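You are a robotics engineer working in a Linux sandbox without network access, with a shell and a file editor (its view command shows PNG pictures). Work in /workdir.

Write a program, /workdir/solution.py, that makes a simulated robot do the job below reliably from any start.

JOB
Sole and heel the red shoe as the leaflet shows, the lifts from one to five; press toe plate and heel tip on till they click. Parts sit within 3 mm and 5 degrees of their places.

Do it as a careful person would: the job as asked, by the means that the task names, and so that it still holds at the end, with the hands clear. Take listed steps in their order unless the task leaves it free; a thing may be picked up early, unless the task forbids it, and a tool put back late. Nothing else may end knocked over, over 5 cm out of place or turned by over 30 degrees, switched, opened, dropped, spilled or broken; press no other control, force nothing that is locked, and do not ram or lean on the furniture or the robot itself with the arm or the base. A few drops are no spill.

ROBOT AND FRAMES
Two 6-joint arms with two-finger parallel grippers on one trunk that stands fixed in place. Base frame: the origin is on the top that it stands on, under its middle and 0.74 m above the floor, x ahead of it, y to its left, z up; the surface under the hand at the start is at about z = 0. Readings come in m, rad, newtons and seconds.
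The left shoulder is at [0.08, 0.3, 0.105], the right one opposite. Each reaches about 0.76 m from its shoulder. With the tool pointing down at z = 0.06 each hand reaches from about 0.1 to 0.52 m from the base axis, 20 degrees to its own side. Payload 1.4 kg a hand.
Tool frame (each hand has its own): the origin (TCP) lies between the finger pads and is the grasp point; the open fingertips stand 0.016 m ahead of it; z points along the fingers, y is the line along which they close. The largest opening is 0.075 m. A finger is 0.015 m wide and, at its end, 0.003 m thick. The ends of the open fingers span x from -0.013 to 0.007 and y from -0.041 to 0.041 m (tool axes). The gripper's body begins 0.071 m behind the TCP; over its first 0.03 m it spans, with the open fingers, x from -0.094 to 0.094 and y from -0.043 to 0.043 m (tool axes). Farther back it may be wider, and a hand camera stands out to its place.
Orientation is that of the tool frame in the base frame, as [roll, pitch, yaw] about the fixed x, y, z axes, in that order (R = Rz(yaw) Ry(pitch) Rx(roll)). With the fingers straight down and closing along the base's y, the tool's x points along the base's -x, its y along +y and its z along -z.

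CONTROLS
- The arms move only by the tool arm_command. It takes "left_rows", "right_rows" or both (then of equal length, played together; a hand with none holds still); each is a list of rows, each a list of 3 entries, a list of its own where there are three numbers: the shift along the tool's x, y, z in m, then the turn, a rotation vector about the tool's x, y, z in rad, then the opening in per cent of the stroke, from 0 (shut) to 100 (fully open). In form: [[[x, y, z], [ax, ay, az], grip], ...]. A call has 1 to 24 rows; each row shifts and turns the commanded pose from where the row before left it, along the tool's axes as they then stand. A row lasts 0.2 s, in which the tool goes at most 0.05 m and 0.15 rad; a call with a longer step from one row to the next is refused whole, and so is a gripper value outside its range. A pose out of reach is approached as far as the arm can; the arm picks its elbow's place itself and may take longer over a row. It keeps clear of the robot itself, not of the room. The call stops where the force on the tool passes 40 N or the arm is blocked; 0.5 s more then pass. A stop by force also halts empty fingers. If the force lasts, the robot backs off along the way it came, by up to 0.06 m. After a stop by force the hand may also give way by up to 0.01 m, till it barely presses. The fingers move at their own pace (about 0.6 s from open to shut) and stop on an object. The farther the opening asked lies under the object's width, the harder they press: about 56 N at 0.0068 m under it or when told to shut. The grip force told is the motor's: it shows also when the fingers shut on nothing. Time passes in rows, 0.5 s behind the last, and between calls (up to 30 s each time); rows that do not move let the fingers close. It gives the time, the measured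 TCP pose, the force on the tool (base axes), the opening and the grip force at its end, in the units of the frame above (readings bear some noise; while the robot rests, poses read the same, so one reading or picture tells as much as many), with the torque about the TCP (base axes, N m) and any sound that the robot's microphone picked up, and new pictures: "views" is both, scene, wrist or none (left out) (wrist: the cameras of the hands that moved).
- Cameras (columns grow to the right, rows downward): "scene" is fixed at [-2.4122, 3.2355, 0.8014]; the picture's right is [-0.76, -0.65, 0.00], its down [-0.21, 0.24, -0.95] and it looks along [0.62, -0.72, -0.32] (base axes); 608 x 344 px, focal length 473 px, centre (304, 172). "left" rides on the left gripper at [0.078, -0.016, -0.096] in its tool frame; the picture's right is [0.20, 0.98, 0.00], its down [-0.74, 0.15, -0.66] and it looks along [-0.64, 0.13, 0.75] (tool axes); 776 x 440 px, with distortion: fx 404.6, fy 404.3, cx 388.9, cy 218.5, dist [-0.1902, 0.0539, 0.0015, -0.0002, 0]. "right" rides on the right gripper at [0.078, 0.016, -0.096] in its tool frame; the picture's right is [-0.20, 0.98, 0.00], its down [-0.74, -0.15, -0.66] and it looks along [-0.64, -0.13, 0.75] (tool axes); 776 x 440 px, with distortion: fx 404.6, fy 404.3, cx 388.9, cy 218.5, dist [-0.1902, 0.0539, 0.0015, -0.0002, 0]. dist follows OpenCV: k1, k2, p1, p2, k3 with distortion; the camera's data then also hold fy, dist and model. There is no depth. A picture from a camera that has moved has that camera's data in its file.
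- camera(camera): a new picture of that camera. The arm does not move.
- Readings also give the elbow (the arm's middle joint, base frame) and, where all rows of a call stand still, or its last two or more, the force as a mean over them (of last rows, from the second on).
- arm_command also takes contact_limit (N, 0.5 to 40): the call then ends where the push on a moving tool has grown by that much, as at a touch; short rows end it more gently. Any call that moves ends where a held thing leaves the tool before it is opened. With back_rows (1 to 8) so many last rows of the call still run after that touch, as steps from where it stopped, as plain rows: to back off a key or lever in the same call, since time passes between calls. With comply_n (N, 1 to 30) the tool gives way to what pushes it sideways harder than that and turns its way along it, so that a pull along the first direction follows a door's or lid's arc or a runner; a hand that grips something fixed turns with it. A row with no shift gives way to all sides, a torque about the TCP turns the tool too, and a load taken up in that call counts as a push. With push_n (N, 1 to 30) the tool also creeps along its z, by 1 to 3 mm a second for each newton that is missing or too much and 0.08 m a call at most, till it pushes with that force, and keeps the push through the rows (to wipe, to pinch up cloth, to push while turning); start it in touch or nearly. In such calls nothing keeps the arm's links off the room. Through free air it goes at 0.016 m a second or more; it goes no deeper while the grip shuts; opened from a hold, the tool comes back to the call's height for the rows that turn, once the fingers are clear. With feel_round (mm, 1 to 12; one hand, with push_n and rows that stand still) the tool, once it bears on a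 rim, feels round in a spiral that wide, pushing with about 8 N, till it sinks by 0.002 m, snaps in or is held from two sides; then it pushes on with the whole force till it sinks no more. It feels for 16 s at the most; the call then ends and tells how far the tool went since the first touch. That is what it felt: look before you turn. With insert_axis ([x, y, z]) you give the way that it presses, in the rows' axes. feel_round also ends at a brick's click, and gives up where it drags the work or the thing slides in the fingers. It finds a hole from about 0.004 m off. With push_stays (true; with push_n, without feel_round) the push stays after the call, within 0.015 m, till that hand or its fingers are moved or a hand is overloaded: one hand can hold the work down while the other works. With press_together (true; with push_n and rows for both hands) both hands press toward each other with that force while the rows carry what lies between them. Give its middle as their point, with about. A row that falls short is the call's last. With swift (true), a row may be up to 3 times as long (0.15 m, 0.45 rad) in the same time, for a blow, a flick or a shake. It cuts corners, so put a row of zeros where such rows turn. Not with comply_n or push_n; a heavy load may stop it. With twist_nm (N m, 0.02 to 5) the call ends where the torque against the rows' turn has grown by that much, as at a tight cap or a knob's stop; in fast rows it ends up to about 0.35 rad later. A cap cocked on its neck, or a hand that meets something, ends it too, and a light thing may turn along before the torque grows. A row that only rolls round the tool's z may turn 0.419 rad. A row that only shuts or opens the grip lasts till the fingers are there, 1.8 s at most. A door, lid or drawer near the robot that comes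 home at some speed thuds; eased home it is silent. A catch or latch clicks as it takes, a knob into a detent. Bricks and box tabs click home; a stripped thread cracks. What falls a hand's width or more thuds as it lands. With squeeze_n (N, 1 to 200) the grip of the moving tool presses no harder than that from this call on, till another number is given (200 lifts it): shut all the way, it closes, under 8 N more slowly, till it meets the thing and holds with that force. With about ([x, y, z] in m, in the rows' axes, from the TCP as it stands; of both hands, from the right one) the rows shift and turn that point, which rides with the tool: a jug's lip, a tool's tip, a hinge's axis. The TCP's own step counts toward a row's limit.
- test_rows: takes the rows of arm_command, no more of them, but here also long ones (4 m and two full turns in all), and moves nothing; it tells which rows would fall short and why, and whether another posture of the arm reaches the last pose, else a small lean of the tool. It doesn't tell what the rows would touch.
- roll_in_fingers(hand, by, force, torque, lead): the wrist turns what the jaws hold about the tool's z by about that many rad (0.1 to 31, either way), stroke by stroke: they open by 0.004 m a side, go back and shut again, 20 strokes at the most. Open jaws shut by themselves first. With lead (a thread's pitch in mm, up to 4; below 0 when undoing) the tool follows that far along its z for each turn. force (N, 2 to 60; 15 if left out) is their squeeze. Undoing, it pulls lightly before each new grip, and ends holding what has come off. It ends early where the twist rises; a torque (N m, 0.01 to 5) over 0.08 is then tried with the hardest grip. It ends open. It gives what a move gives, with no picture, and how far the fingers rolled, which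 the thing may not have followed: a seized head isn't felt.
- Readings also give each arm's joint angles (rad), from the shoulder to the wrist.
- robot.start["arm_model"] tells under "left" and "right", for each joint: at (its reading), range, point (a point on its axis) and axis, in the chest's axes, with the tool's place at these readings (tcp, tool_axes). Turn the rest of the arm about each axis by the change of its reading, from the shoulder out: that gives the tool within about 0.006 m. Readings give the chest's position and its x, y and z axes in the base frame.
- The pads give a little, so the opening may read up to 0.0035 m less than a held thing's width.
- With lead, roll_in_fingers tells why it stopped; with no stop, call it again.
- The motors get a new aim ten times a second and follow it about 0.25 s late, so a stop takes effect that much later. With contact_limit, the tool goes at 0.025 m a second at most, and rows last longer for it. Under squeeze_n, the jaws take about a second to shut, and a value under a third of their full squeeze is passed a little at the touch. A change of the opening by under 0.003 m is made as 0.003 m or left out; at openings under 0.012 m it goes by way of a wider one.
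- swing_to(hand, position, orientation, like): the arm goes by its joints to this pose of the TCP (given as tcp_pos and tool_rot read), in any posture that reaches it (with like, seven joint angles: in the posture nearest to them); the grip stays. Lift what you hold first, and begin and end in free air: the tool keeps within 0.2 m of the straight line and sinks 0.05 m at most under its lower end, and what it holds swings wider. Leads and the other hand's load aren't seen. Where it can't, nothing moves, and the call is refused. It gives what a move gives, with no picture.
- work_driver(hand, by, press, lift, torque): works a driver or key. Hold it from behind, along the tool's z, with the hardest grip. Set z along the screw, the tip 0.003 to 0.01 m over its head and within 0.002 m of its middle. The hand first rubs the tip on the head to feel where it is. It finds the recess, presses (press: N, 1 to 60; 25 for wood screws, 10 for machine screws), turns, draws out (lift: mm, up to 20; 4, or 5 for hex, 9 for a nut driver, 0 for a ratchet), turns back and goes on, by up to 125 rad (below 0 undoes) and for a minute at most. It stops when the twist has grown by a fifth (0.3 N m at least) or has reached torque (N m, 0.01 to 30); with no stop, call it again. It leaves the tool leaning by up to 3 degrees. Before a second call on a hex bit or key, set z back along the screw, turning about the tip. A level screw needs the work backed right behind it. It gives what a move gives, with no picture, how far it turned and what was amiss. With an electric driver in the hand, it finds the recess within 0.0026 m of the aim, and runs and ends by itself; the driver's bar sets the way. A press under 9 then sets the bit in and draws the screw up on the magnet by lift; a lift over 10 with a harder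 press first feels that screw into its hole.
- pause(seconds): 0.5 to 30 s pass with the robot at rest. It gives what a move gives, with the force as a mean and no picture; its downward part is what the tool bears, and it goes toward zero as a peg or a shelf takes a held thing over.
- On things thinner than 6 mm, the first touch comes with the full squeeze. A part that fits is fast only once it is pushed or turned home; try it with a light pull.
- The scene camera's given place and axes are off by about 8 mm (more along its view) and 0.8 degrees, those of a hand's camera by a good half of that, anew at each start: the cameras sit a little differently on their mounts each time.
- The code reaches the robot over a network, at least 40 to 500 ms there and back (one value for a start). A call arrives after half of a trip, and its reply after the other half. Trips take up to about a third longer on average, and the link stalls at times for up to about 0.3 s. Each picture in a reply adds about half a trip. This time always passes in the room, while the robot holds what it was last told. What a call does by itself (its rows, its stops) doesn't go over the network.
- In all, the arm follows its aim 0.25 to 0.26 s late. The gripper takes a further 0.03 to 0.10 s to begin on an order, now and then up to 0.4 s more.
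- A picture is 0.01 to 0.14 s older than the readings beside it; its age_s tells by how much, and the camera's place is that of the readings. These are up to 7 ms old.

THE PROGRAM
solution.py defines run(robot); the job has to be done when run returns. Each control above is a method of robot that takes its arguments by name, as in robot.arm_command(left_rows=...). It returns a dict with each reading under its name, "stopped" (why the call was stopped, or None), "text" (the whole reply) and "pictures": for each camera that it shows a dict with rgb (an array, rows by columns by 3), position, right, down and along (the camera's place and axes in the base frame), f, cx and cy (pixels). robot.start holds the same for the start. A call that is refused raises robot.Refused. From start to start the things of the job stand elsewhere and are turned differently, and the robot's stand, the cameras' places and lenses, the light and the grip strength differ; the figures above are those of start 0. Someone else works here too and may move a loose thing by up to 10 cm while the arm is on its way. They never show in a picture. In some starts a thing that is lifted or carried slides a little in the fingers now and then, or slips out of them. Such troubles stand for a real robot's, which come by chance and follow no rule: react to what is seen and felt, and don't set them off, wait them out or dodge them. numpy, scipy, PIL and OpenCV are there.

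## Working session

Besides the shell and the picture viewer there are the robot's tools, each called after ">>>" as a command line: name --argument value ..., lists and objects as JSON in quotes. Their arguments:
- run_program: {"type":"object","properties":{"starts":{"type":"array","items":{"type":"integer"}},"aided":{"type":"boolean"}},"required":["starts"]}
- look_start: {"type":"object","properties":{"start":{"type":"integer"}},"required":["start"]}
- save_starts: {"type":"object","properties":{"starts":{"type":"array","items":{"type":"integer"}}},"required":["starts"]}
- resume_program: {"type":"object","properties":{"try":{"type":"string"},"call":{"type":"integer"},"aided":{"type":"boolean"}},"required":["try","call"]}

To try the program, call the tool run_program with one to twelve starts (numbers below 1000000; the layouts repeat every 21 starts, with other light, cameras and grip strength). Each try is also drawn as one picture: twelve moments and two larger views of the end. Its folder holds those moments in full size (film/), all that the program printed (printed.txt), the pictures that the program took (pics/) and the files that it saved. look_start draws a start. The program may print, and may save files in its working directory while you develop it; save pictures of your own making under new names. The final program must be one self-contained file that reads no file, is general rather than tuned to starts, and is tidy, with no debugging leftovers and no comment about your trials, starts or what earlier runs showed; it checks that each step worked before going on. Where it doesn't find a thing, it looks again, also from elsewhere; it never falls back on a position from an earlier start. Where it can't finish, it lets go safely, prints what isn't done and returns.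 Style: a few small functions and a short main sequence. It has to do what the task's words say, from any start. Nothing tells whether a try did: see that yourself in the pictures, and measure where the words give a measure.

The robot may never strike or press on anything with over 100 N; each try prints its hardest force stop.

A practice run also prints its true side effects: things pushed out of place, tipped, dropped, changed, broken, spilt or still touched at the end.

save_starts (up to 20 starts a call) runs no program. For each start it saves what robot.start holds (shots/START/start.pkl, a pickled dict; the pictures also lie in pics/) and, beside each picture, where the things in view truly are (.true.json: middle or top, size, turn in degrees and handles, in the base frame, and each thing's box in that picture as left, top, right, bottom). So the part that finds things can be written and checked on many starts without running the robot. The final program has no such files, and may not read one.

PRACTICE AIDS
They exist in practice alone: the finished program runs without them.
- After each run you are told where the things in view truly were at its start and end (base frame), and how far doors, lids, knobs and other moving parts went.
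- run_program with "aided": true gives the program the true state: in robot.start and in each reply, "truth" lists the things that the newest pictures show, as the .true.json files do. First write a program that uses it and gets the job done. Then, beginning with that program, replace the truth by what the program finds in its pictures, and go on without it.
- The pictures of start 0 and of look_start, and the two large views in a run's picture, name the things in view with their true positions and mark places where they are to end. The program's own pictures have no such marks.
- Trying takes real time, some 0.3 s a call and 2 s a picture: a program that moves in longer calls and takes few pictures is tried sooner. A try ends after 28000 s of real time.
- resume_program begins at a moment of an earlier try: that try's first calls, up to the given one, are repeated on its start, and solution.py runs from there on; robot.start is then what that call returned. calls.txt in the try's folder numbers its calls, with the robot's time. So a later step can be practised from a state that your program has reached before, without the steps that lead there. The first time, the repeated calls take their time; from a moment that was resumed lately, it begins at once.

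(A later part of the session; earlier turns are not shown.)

```bash
cd /workdir && cat src/c_vision.py
```

```text
# ---------------------------------------------------------------- pictures

FOCAL, CENTRE, CANVAS = 404.6, np.array([480., 270.]), (960, 540)
LENS = np.array([[FOCAL, 0, CENTRE[0]], [0, FOCAL, CENTRE[1]], [0, 0, 1]])
LOOSE = spread(3, 3)
Fit = namedtuple("Fit", "pose support share info")


def project(points):
    return FOCAL * points[..., :2] / np.maximum(points[..., 2:], 0.02) + CENTRE


def rates(T, points, normals):
    """By how many pixels the edge points of a shape at T move along their normals, for each small motion of it."""
    X = apply(T, points)
    pull = FOCAL / X[:, 2:] * np.c_[normals, -(normals * X[:, :2]).sum(1) / X[:, 2]] @ T[:3, :3]
    return np.c_[pull, np.cross(points, pull)]


def facing(T):
    """How squarely the top of a thing at T faces the camera, from -1 to 1."""
    return -unit(T[:3, 3]) @ T[:3, 2]


def pixels(image, uv):
    u, v = np.moveaxis(np.rint(uv).clip(0, np.array(CANVAS) - 1).astype(int), -1, 0)
    return image[v, u]


def suits(part, rgb):
    """How well colours suit a part, from 0 to 1."""
    red, green, blue = np.moveaxis(np.log(rgb + 10), -1, 0)
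    slack = (0.12, 0.2, 0.4) + 0.25 * np.r_[np.abs(part.colour[:2]) + part.black, 0]
    return 1 / (1 + norm((np.stack([red - green, blue - green, green], -1) - part.colour) / slack, axis=-1) ** 4 / 60)


def meet(eye, uv, height):
    """Where the rays of a camera through these pixels meet a level plane."""
    rays = np.c_[(uv - CENTRE) / FOCAL, np.ones(len(uv))] @ eye[:3, :3].T
    return eye[:3, 3] + rays * (height - eye[2, 3]) / np.minimum(rays[:, 2:], -0.01)


def distinct(moves, scores, apart, count):
    """The best moves, no two of them near each other."""
    moves, best = moves[np.argsort(-scores)[:20000]], []
    while len(moves) and len(best) < count:
        best.append(moves[0])
        moves = moves[(np.abs(moves - moves[0]) > apart).any(1)]
    return np.array(best)


def hidden(points, eye, planes, margin):
    """Which points the eye cannot see for a convex solid, given by its planes."""
    out = points @ planes[:, :3].T + planes[:, 3] - margin
    rate = (eye - points) @ planes[:, :3].T
    t = -out / np.where(np.abs(rate) < 1e-9, 1e-9, rate)
    enter = np.where(rate <= -1e-9, t, 0).max(1).clip(0)
    return enter < np.where(rate > -1e-9, t, 1).min(1).clip(None, 1)


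class View:
    """An undistorted hand camera picture with its colour gradients. Poses are in the camera's frame."""

    def __init__(self, picture):
        lens = np.array([[picture["f"], 0, picture["cx"]], [0, picture["fy"], picture["cy"]], [0, 0, 1]])
        maps = cv2.initUndistortRectifyMap(lens, np.array(picture["dist"], float), None, LENS, CANVAS, cv2.CV_32FC1)
        raw = picture["rgb"].astype(np.float32)
        self.rgb = cv2.remap(raw, *maps, cv2.INTER_CUBIC, borderMode=cv2.BORDER_REPLICATE).clip(0, 255)
        covered = cv2.remap(np.ones(raw.shape[:2], np.uint8), *maps, cv2.INTER_NEAREST)
        self.inside = cv2.erode(covered, np.ones((9, 9))) > 0
        smooth, light = cv2.GaussianBlur(self.rgb, (0, 0), 0.7), 32 * (cv2.GaussianBlur(self.rgb, (0, 0), 8) + 30)
        self.gx, self.gy = cv2.Scharr(smooth, -1, 1, 0) / light, cv2.Scharr(smooth, -1, 0, 1) / light
        self.blockers, self.maps = [], {}

    def unblocked(self, X, blockers):
        """Which points lie in the picture with nothing in front of them."""
        seen = pixels(self.inside, project(X)) & (X[:, 2] > 0.03)
        for shape, T in [*self.blockers, *blockers]:
            back = inv(T)
            for _, planes, _ in shape.solids:
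                seen[seen] = ~hidden(apply(back, X[seen]), back[:3, 3], planes, 0.7 * MM)
        return seen

    def edges(self, shape, T, blockers=()):
        """The shape's edge points in sight, and the normals of the edges in the picture."""
        eye = inv(T)[:3, 3]
        sight = unit(eye - shape.points)
        points = shape.points + shape.radii[:, None] * unit(np.cross(shape.tangents, sight))
        X = apply(T, points)
        seen = self.unblocked(X, blockers) & ((shape.walls * sight).sum(1) >= shape.slants)
        for owner, planes, _ in shape.solids:
            k = seen & (shape.owners != owner)
            seen[k] = ~hidden(points[k], eye, planes, 0.2 * MM)
        along = project(X + 1e-4 * shape.tangents @ T[:3, :3].T) - project(X)
        return points[seen], unit(along[seen] @ [[0, 1], [-1, 0]])

    def profile(self, uv, normals, reach):
        """At half-pixel steps along each normal: the strength of the nearest edge, its offset and its firmness."""
        steps = np.arange(-reach - 0.5, reach + 0.6, 0.5)
        grid = (uv[:, None] + steps[:, None] * normals[:, None]).astype(np.float32)
        gx, gy = (cv2.remap(g, grid, None, cv2.INTER_CUBIC) for g in (self.gx, self.gy))
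        nx, ny = normals.T[:, :, None, None]
        power = norm(gx * nx + gy * ny, axis=2)
        firm = (power - norm(gy * nx - gx * ny, axis=2)).clip(0)[:, 1:-1]
        a, b, c = power[:, :-2], power[:, 1:-1], power[:, 2:]
        peak = (b >= a) & (b > c) & (b > 0.3 * cv2.dilate(power, np.ones((1, 11)))[:, 1:-1])
        offsets = steps[1:-1] + (0.25 * (a - c) / np.minimum(a - 2 * b + c, -1e-9)).clip(-0.5, 0.5)
        return b, offsets, peak * firm ** 2 / (firm ** 2 + 0.03 ** 2)

    def measure(self, uv, normals, reach):
        """Offset and firmness of the best edge along each normal, nearer ones being preferred."""
        power, offsets, firm = self.profile(uv, normals, reach + 0.5)
        best = np.arange(len(uv)), (firm * power ** 0.3 * np.exp(-(offsets / reach) ** 2)).argmax(1)
        return offsets[best], firm[best]

    def refine(self, shape, T, sigma, blockers=(), prior=None, reaches=(2, 2)):
        """Pull the pose T onto the picture's edges, held softly to the prior pose."""
        prior, hold = T if prior is None else prior, np.diag(1 / sigma ** 2)
        for reach in reaches:
            points, normals = self.edges(shape, T, blockers)
            if len(points) < 15:
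                return Fit(T, 0., 0, np.zeros((6, 6)))
            uv = project(apply(T, points))
            offsets, firm = self.measure(uv, normals, reach)
            target = (uv * normals).sum(1) + offsets
            for _ in range(3):
                miss, J = target - (project(apply(T, points)) * normals).sum(1), rates(T, points, normals)
                weight = 0.5 * firm / (1 + (miss / (0.3 * reach)) ** 2)
                info = J.T * weight @ J
                T = T @ exp(np.linalg.solve(info + hold, J.T @ (weight * miss) - hold @ log(inv(prior) @ T)))
        support = firm * np.exp(-(miss / 1.2) ** 2)
        return Fit(T, support.mean(), len(points) / min((shape.slants <= 0).sum(), 500), info)

    def lock(self, shape, T, doubt, blockers=()):
        """The likeliest pose of a shape that is expected at T with the covariance doubt."""
        rng, root = np.random.default_rng(0), np.linalg.cholesky(doubt)
        points, normals = self.edges(shape, T, blockers)
        if len(points) < 15:
            return T
        points, normals = points[::len(points) // 300 + 1], normals[::len(points) // 300 + 1]
        J = (rates(T, points, normals) @ root).astype(np.float32)
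        off = norm(J, axis=1).mean()
        if off > 7:
            return self.search(shape, T, rng.normal(size=(min(int(4 * off ** 2.5), 20000), 6)) @ root.T, blockers)[0].pose
        firm, moves = self.profile(project(apply(T, points)), normals, 25)[2], np.zeros((1, 6))
        for scatter, count in (1.3, 2500), (0.5, 30), (0.3, 30), (0.2, 30), (0.1, 30):
            moves = np.r_[moves, (moves[:, None] + scatter * rng.normal(size=(len(moves), count, 6))).reshape(-1, 6)]
            near = np.exp(-(np.subtract.outer(*[np.arange(101) / 2] * 2) / max(1.2, 0.3 * scatter * off)) ** 2)
            at = (2 * moves.astype(np.float32) @ J.T + 50.5).clip(0, 100).astype(np.int32)
            score = 60 * (firm @ near).clip(0, 1)[np.arange(len(J)), at].mean(1) - (moves ** 2).sum(1) / 2
            moves = moves[np.argsort(-score)[:30]]
        return T @ exp(root @ moves[0])

    def track(self, shape, T, doubt, blockers=()):
        """The fit, by this picture alone, of a shape that is expected at T with the covariance doubt."""
        return self.refine(shape, self.lock(shape, T, doubt, blockers), LOOSE, blockers)

    def check(self, shape, T, tight, wide, lead=0.08):
        """The fit of a shape that ought to be at T, and whether it plainly is elsewhere."""
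        near, far = (self.refine(shape, self.lock(shape, T, np.diag(sigma ** 2)), sigma, prior=T) for sigma in (tight, wide))
        points, normals = self.edges(shape, far.pose)
        apart = ((project(apply(far.pose, points)) - project(apply(near.pose, points))) * normals).sum(1)
        return (far, True) if far.support > near.support + lead and np.mean(apart ** 2) > 1 else (near, False)

    def response(self, blur):
        """For eight directions, how near each pixel is to an edge across that direction."""
        if not self.maps:
            self.maps[0] = []
            xx, xy, yy = ((a * b) @ np.ones(3, np.float32) for a, b in
                          [(self.gx, self.gx), (self.gx, self.gy), (self.gy, self.gy)])
            for angle in np.arange(8) * np.pi / 8:
                c, s = float(np.cos(angle)), float(np.sin(angle))
                across = (c * c * xx + 2 * c * s * xy + s * s * yy).clip(0)
                firm = (np.sqrt(across) - 1.5 * np.sqrt((xx + yy - across).clip(0))).clip(0)
                self.maps[0].append(cv2.blur(firm ** 2 / (firm ** 2 + 0.03 ** 2), (3, 3)) * self.inside)
        if blur not in self.maps:
            near = [cv2.GaussianBlur(cv2.dilate(firm, np.ones((blur, blur))), (0, 0), blur / 2) for firm in self.maps[0]]
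            clutter = cv2.blur(sum(near) / 8, (21, 21))
            self.maps[blur] = np.stack([firm - clutter for firm in near], -1)
        return self.maps[blur]

    def free(self, blockers):
        """Mask of the picture outside the blockers."""
        mask = self.inside.astype(np.uint8)
        for shape, T in [*self.blockers, *blockers]:
            for _, _, corners in shape.solids:
                outline = cv2.convexHull(project(apply(T, corners)).clip(-3000, 3000).astype(np.int32))
                cv2.fillConvexPoly(mask, outline, 0)
        return cv2.erode(mask, np.ones((7, 7))) > 0

    def scores(self, shape, T, moves, blur, free, count=60):
        """How well the shape's outline lies on edges, for many moves away from the pose T."""
        if len(moves) > 4000:
            return np.concatenate([self.scores(shape, T, some, blur, free, count) for some in np.array_split(moves, 4)])
        always = np.flatnonzero((shape.slants <= 0) & (shape.radii == 0))
        k = always[np.linspace(0, len(always) - 1, count).astype(int)]
        R = (T[:3, :3] @ Rotation.from_rotvec(moves[:, 3:]).as_matrix()).astype(np.float32).reshape(-1, 3)
        X, D = ((R @ v[k].T.astype(np.float32)).reshape(-1, 3, count) for v in (shape.points, shape.tangents))
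        X += apply(T, moves[:, :3]).astype(np.float32)[:, :, None]
        x, y = (X[:, i] / np.maximum(X[:, 2], 0.02) for i in (0, 1))
        way = np.rint(np.arctan2(D[:, 0] - x * D[:, 2], y * D[:, 2] - D[:, 1]) * (8 / np.pi)).astype(np.int32) & 7
        u, v = ((FOCAL * w + size / 2 + 0.5).clip(0, size - 1).astype(np.int32) for w, size in zip((x, y), CANVAS))
        at = v * CANVAS[0] + u
        seen = free.ravel()[at]
        return (self.response(blur).ravel()[at * 8 + way] * seen).sum(1) / (0.6 * seen.sum(1) + 0.4 * count)

    def search(self, shape, T, moves, blockers=(), sigma=LOOSE, keep=3):
        """Fits of the shape, the best first, starting from many moves away from the pose T."""
        rng, free, scatter = np.random.default_rng(0), self.free(blockers), moves.std(0) + 1e-6
        centre, size = moves.mean(0), np.ptp(shape.points, axis=0).max()
        pixel = np.median(norm(apply(T, moves[:, :3]), axis=1)) / FOCAL * np.r_[1, 1, 1, [2 / size] * 3]
        moves = distinct(moves, self.scores(shape, T, moves, 9, free, 36), 14 * pixel, 20 * keep)
        for blur in (9, 5, 5, 3, 3):
            near = moves[:, None] + rng.normal(size=(len(moves), 30, 6)) * 0.6 * np.minimum(blur * pixel, scatter)
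            near[:, 0] = moves
            score = self.scores(shape, T, near.reshape(-1, 6), blur, free).reshape(len(moves), -1)
            moves, score = near[np.arange(len(moves)), score.argmax(1)], score.max(1)
        fits = [self.refine(shape, T @ exp(move), sigma, blockers, T @ exp(np.where(scatter > sigma, move, centre)),
                            (6, 4, 3, 2, 2))
                for move in distinct(moves, score, np.maximum(5 * pixel, scatter / 5), keep)]
        return sorted(fits, key=lambda fit: -fit.support * min(fit.share, 0.6))

    def colour(self, part, T, blockers=()):
        """The colour of the part's face at T."""
        X = apply(T, np.r_[part.face, 0.9 * part.face + 0.1 * np.roll(part.face, len(part.face) // 2, 0)])
        X = X[self.unblocked(X, blockers)]
        return np.median(pixels(self.rgb, project(X)), axis=0) if len(X) > 3 else np.array([0., 255, 0])

    def markings(self, part, T):
        """How much the face at T speaks for this side of a heel part: the top has a figure or ribs between the holes."""
        if part.board is not HEEL_BOARD:
            return 0
        x, y = np.meshgrid(np.linspace(4.5, 19.5, 31), np.linspace(-7, 7, 29))
        X = apply(T, np.stack([x * MM - part.seat[0, 3], y * MM, np.full_like(x, part.thick)], -1))
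        profile = np.log(cv2.remap(self.rgb, project(X).astype(np.float32), None, cv2.INTER_LINEAR).mean(2) + 5).mean(0)
        contrast = np.std(profile - np.polyval(np.polyfit(x[0], profile, 3), x[0]))
        return part.side * 0.2 * np.tanh(np.log(contrast / 0.06 + 1e-3))
```

```bash
cd /workdir && cat src/d_arm.py
```

```text
# ---------------------------------------------------------------- arms

def camera_pose(picture):
    axes = np.transpose([picture[key] for key in ("right", "down", "along")])
    return pose(picture["position"], Rotation.from_matrix(axes).as_rotvec())


class Arm:
    """One arm. Poses of its tool are true ones: the readings put right by the calibration."""

    MASSES = np.array([0, 0, 1.15, 0.73, 0.22, 0.4, 0.7])
    SOFTNESS = np.array([0, 0.04, 0.03, 0.7, 0.8, 0.29]) * DEG
    PLAY = np.array([0.08, 0.03, 0.01, 0.01, 0.045, 0.055]) * DEG

    def __init__(self, robot, hand):
        self.robot, self.hand, start = robot, hand, robot.start
        model = start["arm_model"][hand]
        self.moving = np.ptp(model["range"], axis=1) > 0.1
        self.at, self.limits, points, axes = (np.array(model[key])[self.moving] for key in ("at", "range", "point", "axis"))
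        self.points, self.axes = points + start["chest position"], unit(axes)
        turn = Rotation.from_matrix(np.transpose(model["tool_axes"])).as_rotvec()
        self.home = pose(np.add(model["tcp"], start["chest position"]), turn)
        self.base, self.offsets, self.flange, self.local = np.eye(4), np.zeros(6), np.eye(4), np.eye(4)
        self.q, self.slack, self.opening = None, np.zeros(6), 100
        self.held, self.grasp, self.grasps, self.span = None, None, [], 0
        self.heard, self.bias = "", np.eye(4)
        self.read(start)
        self.aim = self.reading
        self.mount = self.told_mount = inv(self.reading) @ camera_pose(start["pictures"][hand])

    def chain(self, q):
        """The tool's pose, the joints' twists, the torques of the arm's weight and the joints' places."""
        T, axes, points = np.eye(4), [], []
        for axis, point, angle in zip(self.axes, self.points, q - self.at):
            axes.append(T[:3, :3] @ axis)
            points.append(apply(T, point))
            joint = pose(turn=axis * angle)
            joint[:3, 3] = point - joint[:3, :3] @ point
            T = T @ joint
        T, axes, points = T @ self.home, np.array(axes), np.array(points)
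        levers = np.r_[points, [apply(T, np.array([0.01, 0, -0.1]))]] - points[:, None]
        moments = (np.triu(np.tile(self.MASSES, (6, 1)))[:, :, None] * levers).sum(1)
        torques = 9.81 * (axes[:, 1] * moments[:, 0] - axes[:, 0] * moments[:, 1])
        return T, np.c_[np.cross(points, axes), axes].T, torques, points

    def joints(self, T, q):
        """The joint angles near q that give a pose; None where there are none."""
        for _ in range(22):
            now, twists, *_ = self.chain(q)
            miss = log(inv(now) @ T)
            if np.abs(miss).max() < 1e-5:
                return q
            J = adjoint(inv(now)) @ twists
            step = np.linalg.solve(J.T @ J + 1e-6 * np.eye(6), J.T @ miss)
            q = q + step * min(1, 0.4 / np.abs(step).max())
        return None

    def read(self, reply):
        told = {key[len(self.hand) + 1:]: value for key, value in reply.items() if key.startswith(self.hand)}
        self.force, self.width = np.array(told["ft_force"]), told["grip_width"]
        turn = Rotation.from_euler("xyz", told["tool_rot"]).as_rotvec()
        self.told = pose(told["tcp_pos"], turn)
        self.stand(self.told @ self.bias, np.array(told["joint angles"])[self.moving])

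    def stand(self, reading, angles):
        """Take in a reading of the tool's pose, and reckon how the joints bend and where they stand in their play."""
        q = self.joints(reading, angles)
        q = angles if q is None else q
        self.slack = (self.slack - (q - (q if self.q is None else self.q))).clip(-self.PLAY, self.PLAY)
        self.reading, self.q, self.bent = reading, q, q + self.slack + self.SOFTNESS * self.chain(q)[2]

    def tool(self, q=None):
        """The tool's true pose, now or at other joint readings."""
        bent = self.bent if q is None else q + self.SOFTNESS * self.chain(q)[2]
        return self.base @ self.chain(bent + self.offsets)[0] @ self.flange @ self.local

    def camera(self):
        return self.tool() @ self.mount

    def solve(self, T, q):
        """The joint readings at which the tool truly stands at T; None where there are none."""
        q = self.joints(inv(self.base) @ T @ inv(self.flange @ self.local), q)
        return None if q is None else q - self.offsets - self.SOFTNESS * self.chain(q - self.offsets)[2]

    def nearest(self, T, spare=0.015):
        """The joint readings for T, cut back to the joints' limits."""
        for seed in self.at, self.q:
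            q = self.solve(T, seed)
            if q is not None:
                return q.clip(self.limits[:, 0] + spare, self.limits[:, 1] - spare)
        raise Missed(f"The {self.hand} hand cannot reach a place.")

    def margin(self, T):
        """How far the joints stay from their limits with the tool at T."""
        q = self.solve(T, self.at)
        return -1 if q is None else min((q - self.limits[:, 0]).min(), (self.limits[:, 1] - q).min())

    def forearm(self, T):
        """Points along the forearm and the wrist with the tool at T."""
        q = self.solve(T, self.at)
        if q is None:
            return np.zeros((0, 3))
        reading, _, _, points = self.chain(q)
        return apply(T @ inv(reading), np.r_[np.linspace(points[2], points[3], 7), np.linspace(points[3], points[4], 3)])

    def reaches(self, *poses):
        """Whether the arm can go through these poses without meeting itself."""
        way = [self.aim] + [self.chain(self.nearest(T))[0] for T in poses]
        return "fall short" not in self.robot.test_rows(**{self.hand + "_rows": self.rows(way)})["text"]

    def rows(self, way):
        steps = [log(inv(a) @ b) for a, b in zip(way, way[1:])]
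        return [[step[:3].tolist(), step[3:].tolist(), self.opening] for step in steps]

    def send(self, rows, **options):
        """Play the rows; tell whether they ran to their end."""
        for first in range(0, len(rows), 24):
            reply = self.robot.arm_command(**{self.hand + "_rows": rows[first:first + 24]}, views="none", **options)
            self.read(reply)
            self.heard += str(reply.get("heard", ""))
            stopped = reply["stopped"] or any("out of reach" in key for key in reply)
            self.aim = self.reading if stopped else self.aim
            if self.held and self.width < self.span - 9 * MM:
                raise Missed(f"The {self.held.name} slipped from the fingers.")
            if stopped:
                return False
        return True

    def follow(self, way, **options):
        """Go along poses as they read."""
        self.aim = way[-1]
        return self.send(self.rows(way), **options)

    def swing(self, *stations, pace=0.03):
        """Go by the joints through the stations."""
        way = [self.chain(self.q)[0]]
        for a, b in zip((self.q, *stations), stations):
            fine = [self.chain(q)[0] for q in np.linspace(a, b, 9)]
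            steps = np.array([log(inv(A) @ B) for A, B in zip(fine, fine[1:])])
            count = int(8 * max(norm(steps[:, :3], axis=1).max() / pace, norm(steps[:, 3:], axis=1).max() / 0.13)) + 1
            way += [self.chain(q)[0] for q in np.linspace(a, b, count + 1)[1:]]
        return self.follow(way)

    def line(self, start, end, pace, **options):
        step = log(inv(start) @ end)
        count = int(max(norm(step[:3]) / pace, norm(step[3:]) / 0.08)) + 1
        return self.follow([start @ exp(step * t) for t in np.linspace(0, 1, count + 1)], **options)

    def go(self, T, gain=0.7, pace=0.01, **options):
        """Go straight to a pose, making up the given share of what the last move fell short by."""
        q = self.nearest(T)
        q = q - (self.slack + self.q - q).clip(-self.PLAY, self.PLAY)
        return self.line(self.aim @ exp(gain * log(inv(self.aim) @ self.reading)), self.chain(q)[0], pace, **options)

    def shift(self, by, pace=0.01, **options):
        """Shift the commanded pose, which may lie beyond a touch."""
        turn = self.aim[:3, :3] @ self.tool()[:3, :3].T
        return self.line(self.aim, pose(turn @ by) @ self.aim, pace, **options)

    def open(self, width, **options):
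        """Set the opening of the fingers."""
        self.opening = float(np.clip(100 * width / 0.075, 0, 100))
        self.send([[[0, 0, 0], [0, 0, 0], self.opening]] * 2, **options)

    def press(self, force):
        """Push straight down with a force, and keep the commanded pose in mind."""
        self.send(self.rows([self.aim] * 8), push_n=force, insert_axis=(-self.tool()[2, :3]).tolist())
        self.aim = self.reading

    def picture(self):
        picture = self.robot.camera(camera=self.hand)["pictures"][self.hand]
        self.stand(camera_pose(picture) @ inv(self.told_mount), self.q)
        self.bias = inv(self.told) @ self.reading
        return View(picture)
```

```bash
cd /workdir && cat src/e_world.py
```

```text
# ---------------------------------------------------------------- the world

class Mark:
    """A thing at rest, with what is known of its pose before any picture."""

    def __init__(self, shape, T, sigma):
        self.shape, self.pose, self.prior, self.sigma, self.columns = shape, T, T, sigma, None


class World:
    """Where the things lie and how the arms err, as all pictures so far are best explained."""

    ARM_SIGMA = np.r_[spread((15, 8, 8), 1), np.array([1, 1, 1, 4, 4, 4]) * DEG, spread(1, 0.25)]
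    LOCAL_SIGMA, FIT_SIGMA = spread(0.3, 0.1), spread(0.15, 0.3)

    def __init__(self, robot):
        self.left, self.right = self.arms = Arm(robot, "left"), Arm(robot, "right")
        self.left.columns, self.right.columns = np.arange(36).reshape(2, 18)
        self.marks, self.shots, self.shoe, self.boards = [], [], None, {}
        self.loose, self.stock, self.places, self.last, self.blocked = list(PARTS), list(PARTS), {}, {}, []
        self.covariance = np.diag(np.tile(self.ARM_SIGMA, 2) ** 2)

    def add(self, shape, T, sigma):
        mark = Mark(shape, T, sigma)
        mark.columns = len(self.covariance) + np.arange(6)
        self.marks.append(mark)
        self.covariance = block_diag(self.covariance, np.diag(sigma ** 2))
        return mark

    def effects(self, arm, bent):
        """The tool's pose at these joint angles, and how each error of the arm moves it."""
        chain, twists, *_ = arm.chain(bent + arm.offsets)
        back = adjoint(inv(chain @ arm.flange))
        return arm.base @ chain @ arm.flange, np.c_[back, back @ twists, np.eye(6)]

    def adjust(self):
        """One Gauss-Newton step on the arms' errors and the marks' poses. Each picture has a small error of its own."""
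        hold = 1 / np.concatenate([self.ARM_SIGMA] * 2 + [mark.sigma for mark in self.marks]) ** 2
        state = np.concatenate([np.r_[log(arm.base), arm.offsets, log(arm.flange)] for arm in self.arms]
                               + [log(inv(mark.prior) @ mark.pose) for mark in self.marks])
        H, g, systems = np.diag(hold), -hold * state, []
        for shot in self.shots:
            tool, effects = self.effects(shot.arm, shot.bent)
            columns = np.concatenate([shot.arm.columns] + [mark.columns for mark in shot.fits])
            misses = [log(inv(tool @ shot.arm.mount @ fit.pose) @ mark.pose) for mark, fit in shot.fits.items()]
            B = np.vstack([-adjoint(inv(mark.pose) @ tool) for mark in shot.fits])
            W, J = shot.info * shot.trust[:, None], np.c_[B @ effects, np.eye(len(B))]
            gain = np.linalg.solve(np.diag(shot.calm / self.LOCAL_SIGMA ** 2) + B.T @ W @ B, B.T @ W)
            pull = J.T @ (W - W @ B @ gain)
            H[np.ix_(columns, columns)] += pull @ J
            g[columns] -= pull @ np.concatenate(misses)
            systems.append((shot, columns, np.concatenate(misses), J, B, gain))
        self.covariance = inv(H)
        step = self.covariance @ g
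        for arm in self.arms:
            base, offsets, flange = step[arm.columns].reshape(3, 6)
            arm.base, arm.offsets, arm.flange = arm.base @ exp(base), arm.offsets + offsets, arm.flange @ exp(flange)
        for mark in self.marks:
            mark.pose = mark.pose @ exp(step[mark.columns])
        for shot, columns, miss, J, B, gain in systems:
            miss = miss + J @ step[columns]
            local = -gain @ miss
            miss = miss + B @ local
            shot.trust = np.repeat(1 / (1 + (miss * (shot.info @ miss)).reshape(-1, 6).sum(1) / 12), 6)
            shot.calm, shot.arm.local = min(1, 10 / (4 + norm(local / self.LOCAL_SIGMA) ** 2)), exp(local)
        return np.abs(step).max()

    def note(self, arm, fits):
        """Take in the fits of one picture."""
        floor = np.diag(self.FIT_SIGMA ** 2)
        info = block_diag(*[fit.info @ inv(np.eye(6) + floor @ fit.info) for fit in fits.values()])
        self.shots.append(SimpleNamespace(arm=arm, bent=arm.bent, fits=fits, info=info, trust=np.ones(len(info)), calm=1))
        for turn in range(8):
            if self.adjust() < 0.002 and turn:
                break

    def doubt(self, arm, mark):
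        """The covariance of the mark's pose as the arm's camera will see it."""
        tool, effects = self.effects(arm, arm.bent)
        B, columns = -adjoint(inv(mark.pose) @ tool), np.r_[arm.columns, mark.columns]
        J = np.c_[B @ effects, np.eye(6)]
        return J @ self.covariance[np.ix_(columns, columns)] @ J.T + B * (2 * self.LOCAL_SIGMA) ** 2 @ B.T

    def sight(self, view, arm, mark):
        """The fit of a mark where it is expected; None where it does not show there."""
        T = inv(arm.camera()) @ mark.pose
        blockers = [] if mark is self.shoe else [(self.shoe.shape, inv(arm.camera()) @ self.shoe.pose)]
        if norm(T[:3, 3]) > 0.45 or len(view.edges(mark.shape, T, blockers)[0]) < 25:
            return None
        fit = view.track(mark.shape, T, 2 * self.doubt(arm, mark), blockers)
        return fit if fit.support > 0.5 and fit.share > 0.2 and (mark is self.shoe or facing(fit.pose) > 0.25) else None

    def snap(self, arm):
        """A picture in which the fingers are known to hide things."""
        view = arm.picture()
        view.blockers = [(finger_shape(arm.width), inv(arm.mount))]
        return view

    def look(self, arm):
        """Take a picture and learn from all known things in it. Gives the view and their fits."""
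        view = self.snap(arm)
        if arm.held and arm.grasps:
            self.fit_held(view, arm)
        fits = {mark: fit for mark in [self.shoe, *self.places.values()] if (fit := self.sight(view, arm, mark))}
        if fits:
            self.note(arm, fits)
        else:
            arm.local = np.eye(4)
        return view, fits

    def fit_held(self, view, arm):
        """Find how the held part sits in the fingers: in one of the ways that it has sat, unless it has plainly slid."""
        shape, tight = arm.held.shape, spread(0.35, (0.4, 0.4, 1))
        T = max((inv(arm.mount) @ grasp for grasp in arm.grasps), key=lambda T: view.refine(shape, T, tight).support)
        for wide in spread(2, 4), spread(6, 12):
            fit, moved = view.check(shape, T, tight, wide, 0.14 if arm.held.black else 0.08)
            if fit.support > 0.6:
                break
        if fit.support < 0.4:
            raise Missed(f"The {arm.held.name} does not show in the fingers.")
        arm.grasp = arm.mount @ fit.pose
        arm.grasps += [arm.grasp] * moved
        view.blockers.append((shape, fit.pose))

    def fit_fingers(self, arm):
        """Find how the camera sits on the hand, from its open fingers; tell whether they showed well."""
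        moves = np.random.default_rng(0).normal(size=(6000, 6)) * spread((6, 4, 6), 0)
        fit = arm.picture().search(finger_shape(arm.width), inv(arm.mount), moves, sigma=spread(6, 0.3))[0]
        if fit.support > 0.7:
            arm.mount = inv(fit.pose)
        return fit.support > 0.7

    def spot_shoe(self, arm):
        """Seek the shoe at the largest red patch in a picture; tell whether it is there."""
        view, eye = self.snap(arm), arm.camera()
        red, green, blue = cv2.GaussianBlur(view.rgb, (0, 0), 2).transpose(2, 0, 1) + 10
        _, labels, sizes, _ = cv2.connectedComponentsWithStats(((red > 2.3 * np.maximum(green, blue))
                                                                & view.free(())).astype(np.uint8))
        if sizes[1:, 4].max(initial=0) < 2500:
            return False
        patch = meet(eye, np.argwhere(labels == 1 + sizes[1:, 4].argmax())[::10, ::-1], SHOE_HEIGHT - 0.005)
        middle, shape, fits = patch.mean(0), shoe_shape(), []
        way = np.linalg.svd(patch - middle, full_matrices=False)[2][0]
        moves = np.random.default_rng(0).normal(size=(30000, 6)) * spread((18, 18, 10), (3, 3, 7))
        moves = moves @ adjoint(pose((0.09, 0, 0.02))).T
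        for yaw in np.arctan2(way[1], way[0]) + np.array([0, np.pi]):
            T = level((*middle[:2], SHOE_HEIGHT), yaw) @ pose((-0.08, 0, 0))
            fits += view.search(shape, inv(eye) @ T, moves)
        fit = max(fits, key=lambda fit: fit.support * min(fit.share, 0.6))
        if fit.support < 0.55 or fit.share < 0.5:
            return False
        T = eye @ fit.pose
        self.shoe = self.add(shape, level((*T[:2, 3], SHOE_HEIGHT), heading(T)), spread((50, 50, 2), (0.1, 0.1, 20)))
        self.note(arm, {self.shoe: fit})
        return True

    def guesses(self, part, eye, uv):
        """Batches of poses for a part that shows at these pixels: lying, then tipped, leaning or on the shoe."""
        rng = np.random.default_rng(len(self.shots))
        yaws = np.arange(0, 2 * np.pi, max(5 * MM / norm(part.shape.points, axis=1).max(), 3 * DEG))
        kinds = [(up(part.foot), [0, BOARD_HEIGHT, BLOCK_HEIGHT, BLOCK_HEIGHT], 0, len(uv) * len(yaws))]
        if part.name in self.last:
            kinds += [(part.lying, [0, 0, BOARD_HEIGHT], DEG, 2 * len(uv) * len(yaws))] * bool(part.lying[0, 2])
            kinds += [(part.lying, np.linspace(0.003, 0.035), 16 * DEG, 150000), (up(0), np.linspace(0.12, 0.17), 12 * DEG, 150000)]
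        for rest, heights, sway, count in kinds:
            k = rng.permutation(max(count, len(uv) * len(yaws)))[:count]
            places = meet(eye, uv[k % len(uv)], rng.choice(heights, (count, 1)) + rest[2, 3] + part.thick) - (0, 0, part.thick)
            angles = np.c_[sway * rng.normal(size=(count, 2)), yaws[k // len(uv) % len(yaws)]] + (0, log(rest)[4], 0)
            by_shoe = self.shoe.shape.distances(apply(inv(self.shoe.pose), places)) < 0.045
            moves = np.c_[places, Rotation.from_euler("xyz", angles).as_rotvec()][by_shoe | (heights[0] < 0.1)]
            if len(moves) > 50:
                yield moves, bool(heights[0] > 0.1)

    def sightings(self, view, eye, part):
        """All fits of a part in the picture that are clear and have its colour."""
        marks = [self.shoe] + [mark for other, mark in self.places.items() if other.name != part.name]
        others = [(mark.shape, inv(eye) @ mark.pose) for mark in marks]
        small = cv2.resize(view.rgb, None, fx=1 / 3, fy=1 / 3, interpolation=cv2.INTER_AREA)
        likely = cv2.dilate(cv2.erode((suits(part, small) > 0.7).astype(np.uint8), np.ones((2, 2))), np.ones((5, 5)))
        uv = 6 * np.argwhere(likely[::2, ::2] & view.free(others[1:])[::6, ::6])[:, ::-1]
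        spots = meet(eye, uv, BLOCK_HEIGHT)
        uv = uv[(norm(spots - eye[:3, 3], axis=1) < 0.4) & (np.hypot(spots[:, 0] - 0.06, np.abs(spots[:, 1]) - 0.3) < 0.57)]
        for moves, on_shoe in self.guesses(part, eye, uv) if len(uv) else ():
            for fit in view.search(part.shape, inv(eye), moves, others[on_shoe:], keep=4):
                colour = view.colour(part, fit.pose, others[on_shoe:])
                rivals = [suits(other, colour) for other in HEEL_PARTS if other.board is part.board]
                clear = fit.support > 0.65 and fit.share > 0.7 and facing(fit.pose) > 0.35
                if clear and suits(part, colour) >= max([0.6, *rivals]):
                    yield fit

    def spot(self, arm, part, votes):
        """Seek a part anywhere in a new picture, either way up if it has been lost. Gives the side with the most votes."""
        view, found = self.look(arm)[0], {}
        for side in (part, part.other) if part.name in self.last else (part,):
            scored = [(fit.support + view.markings(side, fit.pose), fit) for fit in self.sightings(view, arm.camera(), side)]
            if scored:
                score, found[side] = max(scored, key=lambda both: both[0])
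                votes[side] += score - 0.6
        side = max(found, key=votes.get, default=None)
        if side:
            self.places.pop(side.other, None)
            self.place(side, arm.camera() @ found[side].pose)
            self.note(arm, {self.places[side]: found[side]})
        return side

    def place(self, part, T, shift=10, turn=5):
        """Expect a part at T. One that is low down and nearly level lies flat."""
        flat = tilt(T) < 5 * DEG and T[2, 3] < 0.05
        T = level(T[:3, 3], heading(T)) if flat else T
        self.places[part] = self.add(part.shape, T, spread(shift, (0.4, 0.4, turn) if flat else turn))

    def lay_out(self, part):
        """A part found on its block tells where its board and the other parts on that are."""
        mark = self.places[part]
        if part in self.stock and abs(mark.pose[2, 3] - part.home[2, 3]) < 5 * MM:
            self.boards[part.board] = Shape().add(part.board, inv(part.home)), mark
            for other in self.stock:
                if other.board is part.board and other is not part:
                    self.place(other, mark.pose @ inv(part.home) @ other.home, 3, 2)

    def forget(self, part):
        self.last[part.name] = self.places.pop(part).pose[:3, 3]

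    def obstacles(self, spare=None):
        """The shapes and poses of all known things but the spared part."""
        things = [(self.shoe.shape, self.shoe), (PINS, self.shoe), *self.boards.values()] if self.shoe else []
        things += [(part.shape, mark) for part, mark in self.places.items() if part is not spare]
        return [(TRUNK, np.eye(4))] + [(shape, mark.pose) for shape, mark in things]

    def distances(self, points, spare=None):
        """About how far each of the points is from the things on the table."""
        return np.min([shape.distances(apply(inv(T), points)) for shape, T in self.obstacles(spare)], axis=0)

    def other(self, arm):
        return self.arms[arm is self.left]

    def nearer(self, point):
        """The arms, first the one on whose side a point lies."""
        return self.arms if point[1] > 0.06 else self.arms[::-1]

    def seat(self, part):
        return self.shoe.pose @ part.seat

    def join(self, part):
        """From now on the part belongs to the shoe."""
        self.shoe.shape.add(part.shape, part.seat)
        self.loose.remove(part)
        self.places.pop(part, None)
```

```bash
cd /workdir && cat src/f_route.py
```

```text
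# ---------------------------------------------------------------- ways through free air

def clearance(world, arm, T, width=None, spare=None):
    """About how much more room than they need the arm at T and what it holds have, leaving out the spared part."""
    points, need = hand_points(round(arm.width if width is None else width, 3))
    if arm.held and arm.held is not spare:
        load = apply(arm.grasp, arm.held.shape.points[::3])
        points, need = np.r_[points, load], np.r_[need, [1.5 * MM] * len(load)]
    forearm = arm.forearm(T)
    points, need = np.r_[apply(T, points), forearm], np.r_[need, np.linspace(0.04, 0.058, len(forearm))]
    return (np.minimum(points[:, 2], world.distances(points, spare)) - need).min()


def tucked(q):
    """The posture drawn in and raised, in which the arm swings over everything."""
    return np.r_[np.clip(q[0], -1, 1), -0.32, 1.714, 1.429, np.pi / 2, q[5]]


def resting(arm):
    """The posture in which an arm waits; the left one turns aside, as the right one comes far over."""
    return tucked(arm.at) - (0.5 * (arm.hand == "left"), 0, 0, 0, 0, 0)


def room(world, arm, stations):
    """The least clearance on the way through the stations."""
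    return min(clearance(world, arm, arm.tool(a + t ** 1.5 * (b - a)))
               for a, b in zip(stations, stations[1:]) for t in np.linspace(0, 1, 13)[1:])


def way_out(world, arm, q):
    """Stations from q to the tucked posture that keep clear of things."""
    T, ways = arm.tool(q), [[q, tucked(q)]]
    wanted = min(0.015, clearance(world, arm, T))
    for shift in [(0, 0, 0.03), (-0.04, 0, 0.02), (0, 0.04, 0.03), (0, 0.07, 0.06), (-0.07, 0, 0.02), (0, -0.05, 0.04)]:
        if room(world, arm, ways[-1]) >= wanted:
            return ways[-1]
        if arm.margin(pose(shift) @ T) > -0.3:
            aside = arm.nearest(pose(shift) @ T, 0.04)
            ways.append([q, aside, tucked(aside)])
    return max(ways, key=lambda way: room(world, arm, way))


def route(world, arm, q, least):
    """Stations to q. The arm draws in by the least share or more, till it crosses high enough and clear of things."""
    if not least and norm(log(inv(arm.tool()) @ arm.tool(q)) / spread(120, 50)) < 1 and room(world, arm, [arm.q, q]) > 0.012:
        return [q]
    out, back = way_out(world, arm, arm.q), way_out(world, arm, q)
    for share in np.linspace(least, 1, 6):
        ends = [way[-2] + share * (way[-1] - way[-2]) for way in (out, back)]
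        x, _, z = np.transpose([arm.tool(between)[:3, 3] for between in np.linspace(*ends, 7)])
        if x.max() < 0.38 and z.min() > 0.075 and room(world, arm, [ends[0], np.mean(ends, 0), ends[1]]) > 0.02:
            break
    return out[1:-1] + ends + back[-2::-1]


def travel(world, arm, T=None):
    """Go to a pose through free air, or with none to the resting posture."""
    q = resting(arm) if T is None else arm.nearest(T, 0.04)
    if not any(arm.swing(*route(world, arm, q, least)) for least in (0, 1)):
        raise Missed(f"The {arm.hand} arm did not get through.")


def gaze(world, arm, target, yaw, distance):
    """Bring a place into the camera's view, clear of the fingers; tell whether that can be done."""
    for farther, lean in product((0, 0.03, 0.06), np.arange(0, 36, 4) * DEG):
        sight = apply(arm.mount, (distance + farther) * unit(np.array([0, -0.17, 1])))
        T = pose(target) @ pointing(yaw, lean) @ pose(-sight)
        if arm.margin(T) > 0.08 and T[2, 3] > 0.075 and clearance(world, arm, T) > 0.012:
            try:
                travel(world, arm, T)
            except Missed:
                return False
            return True
    return False
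```

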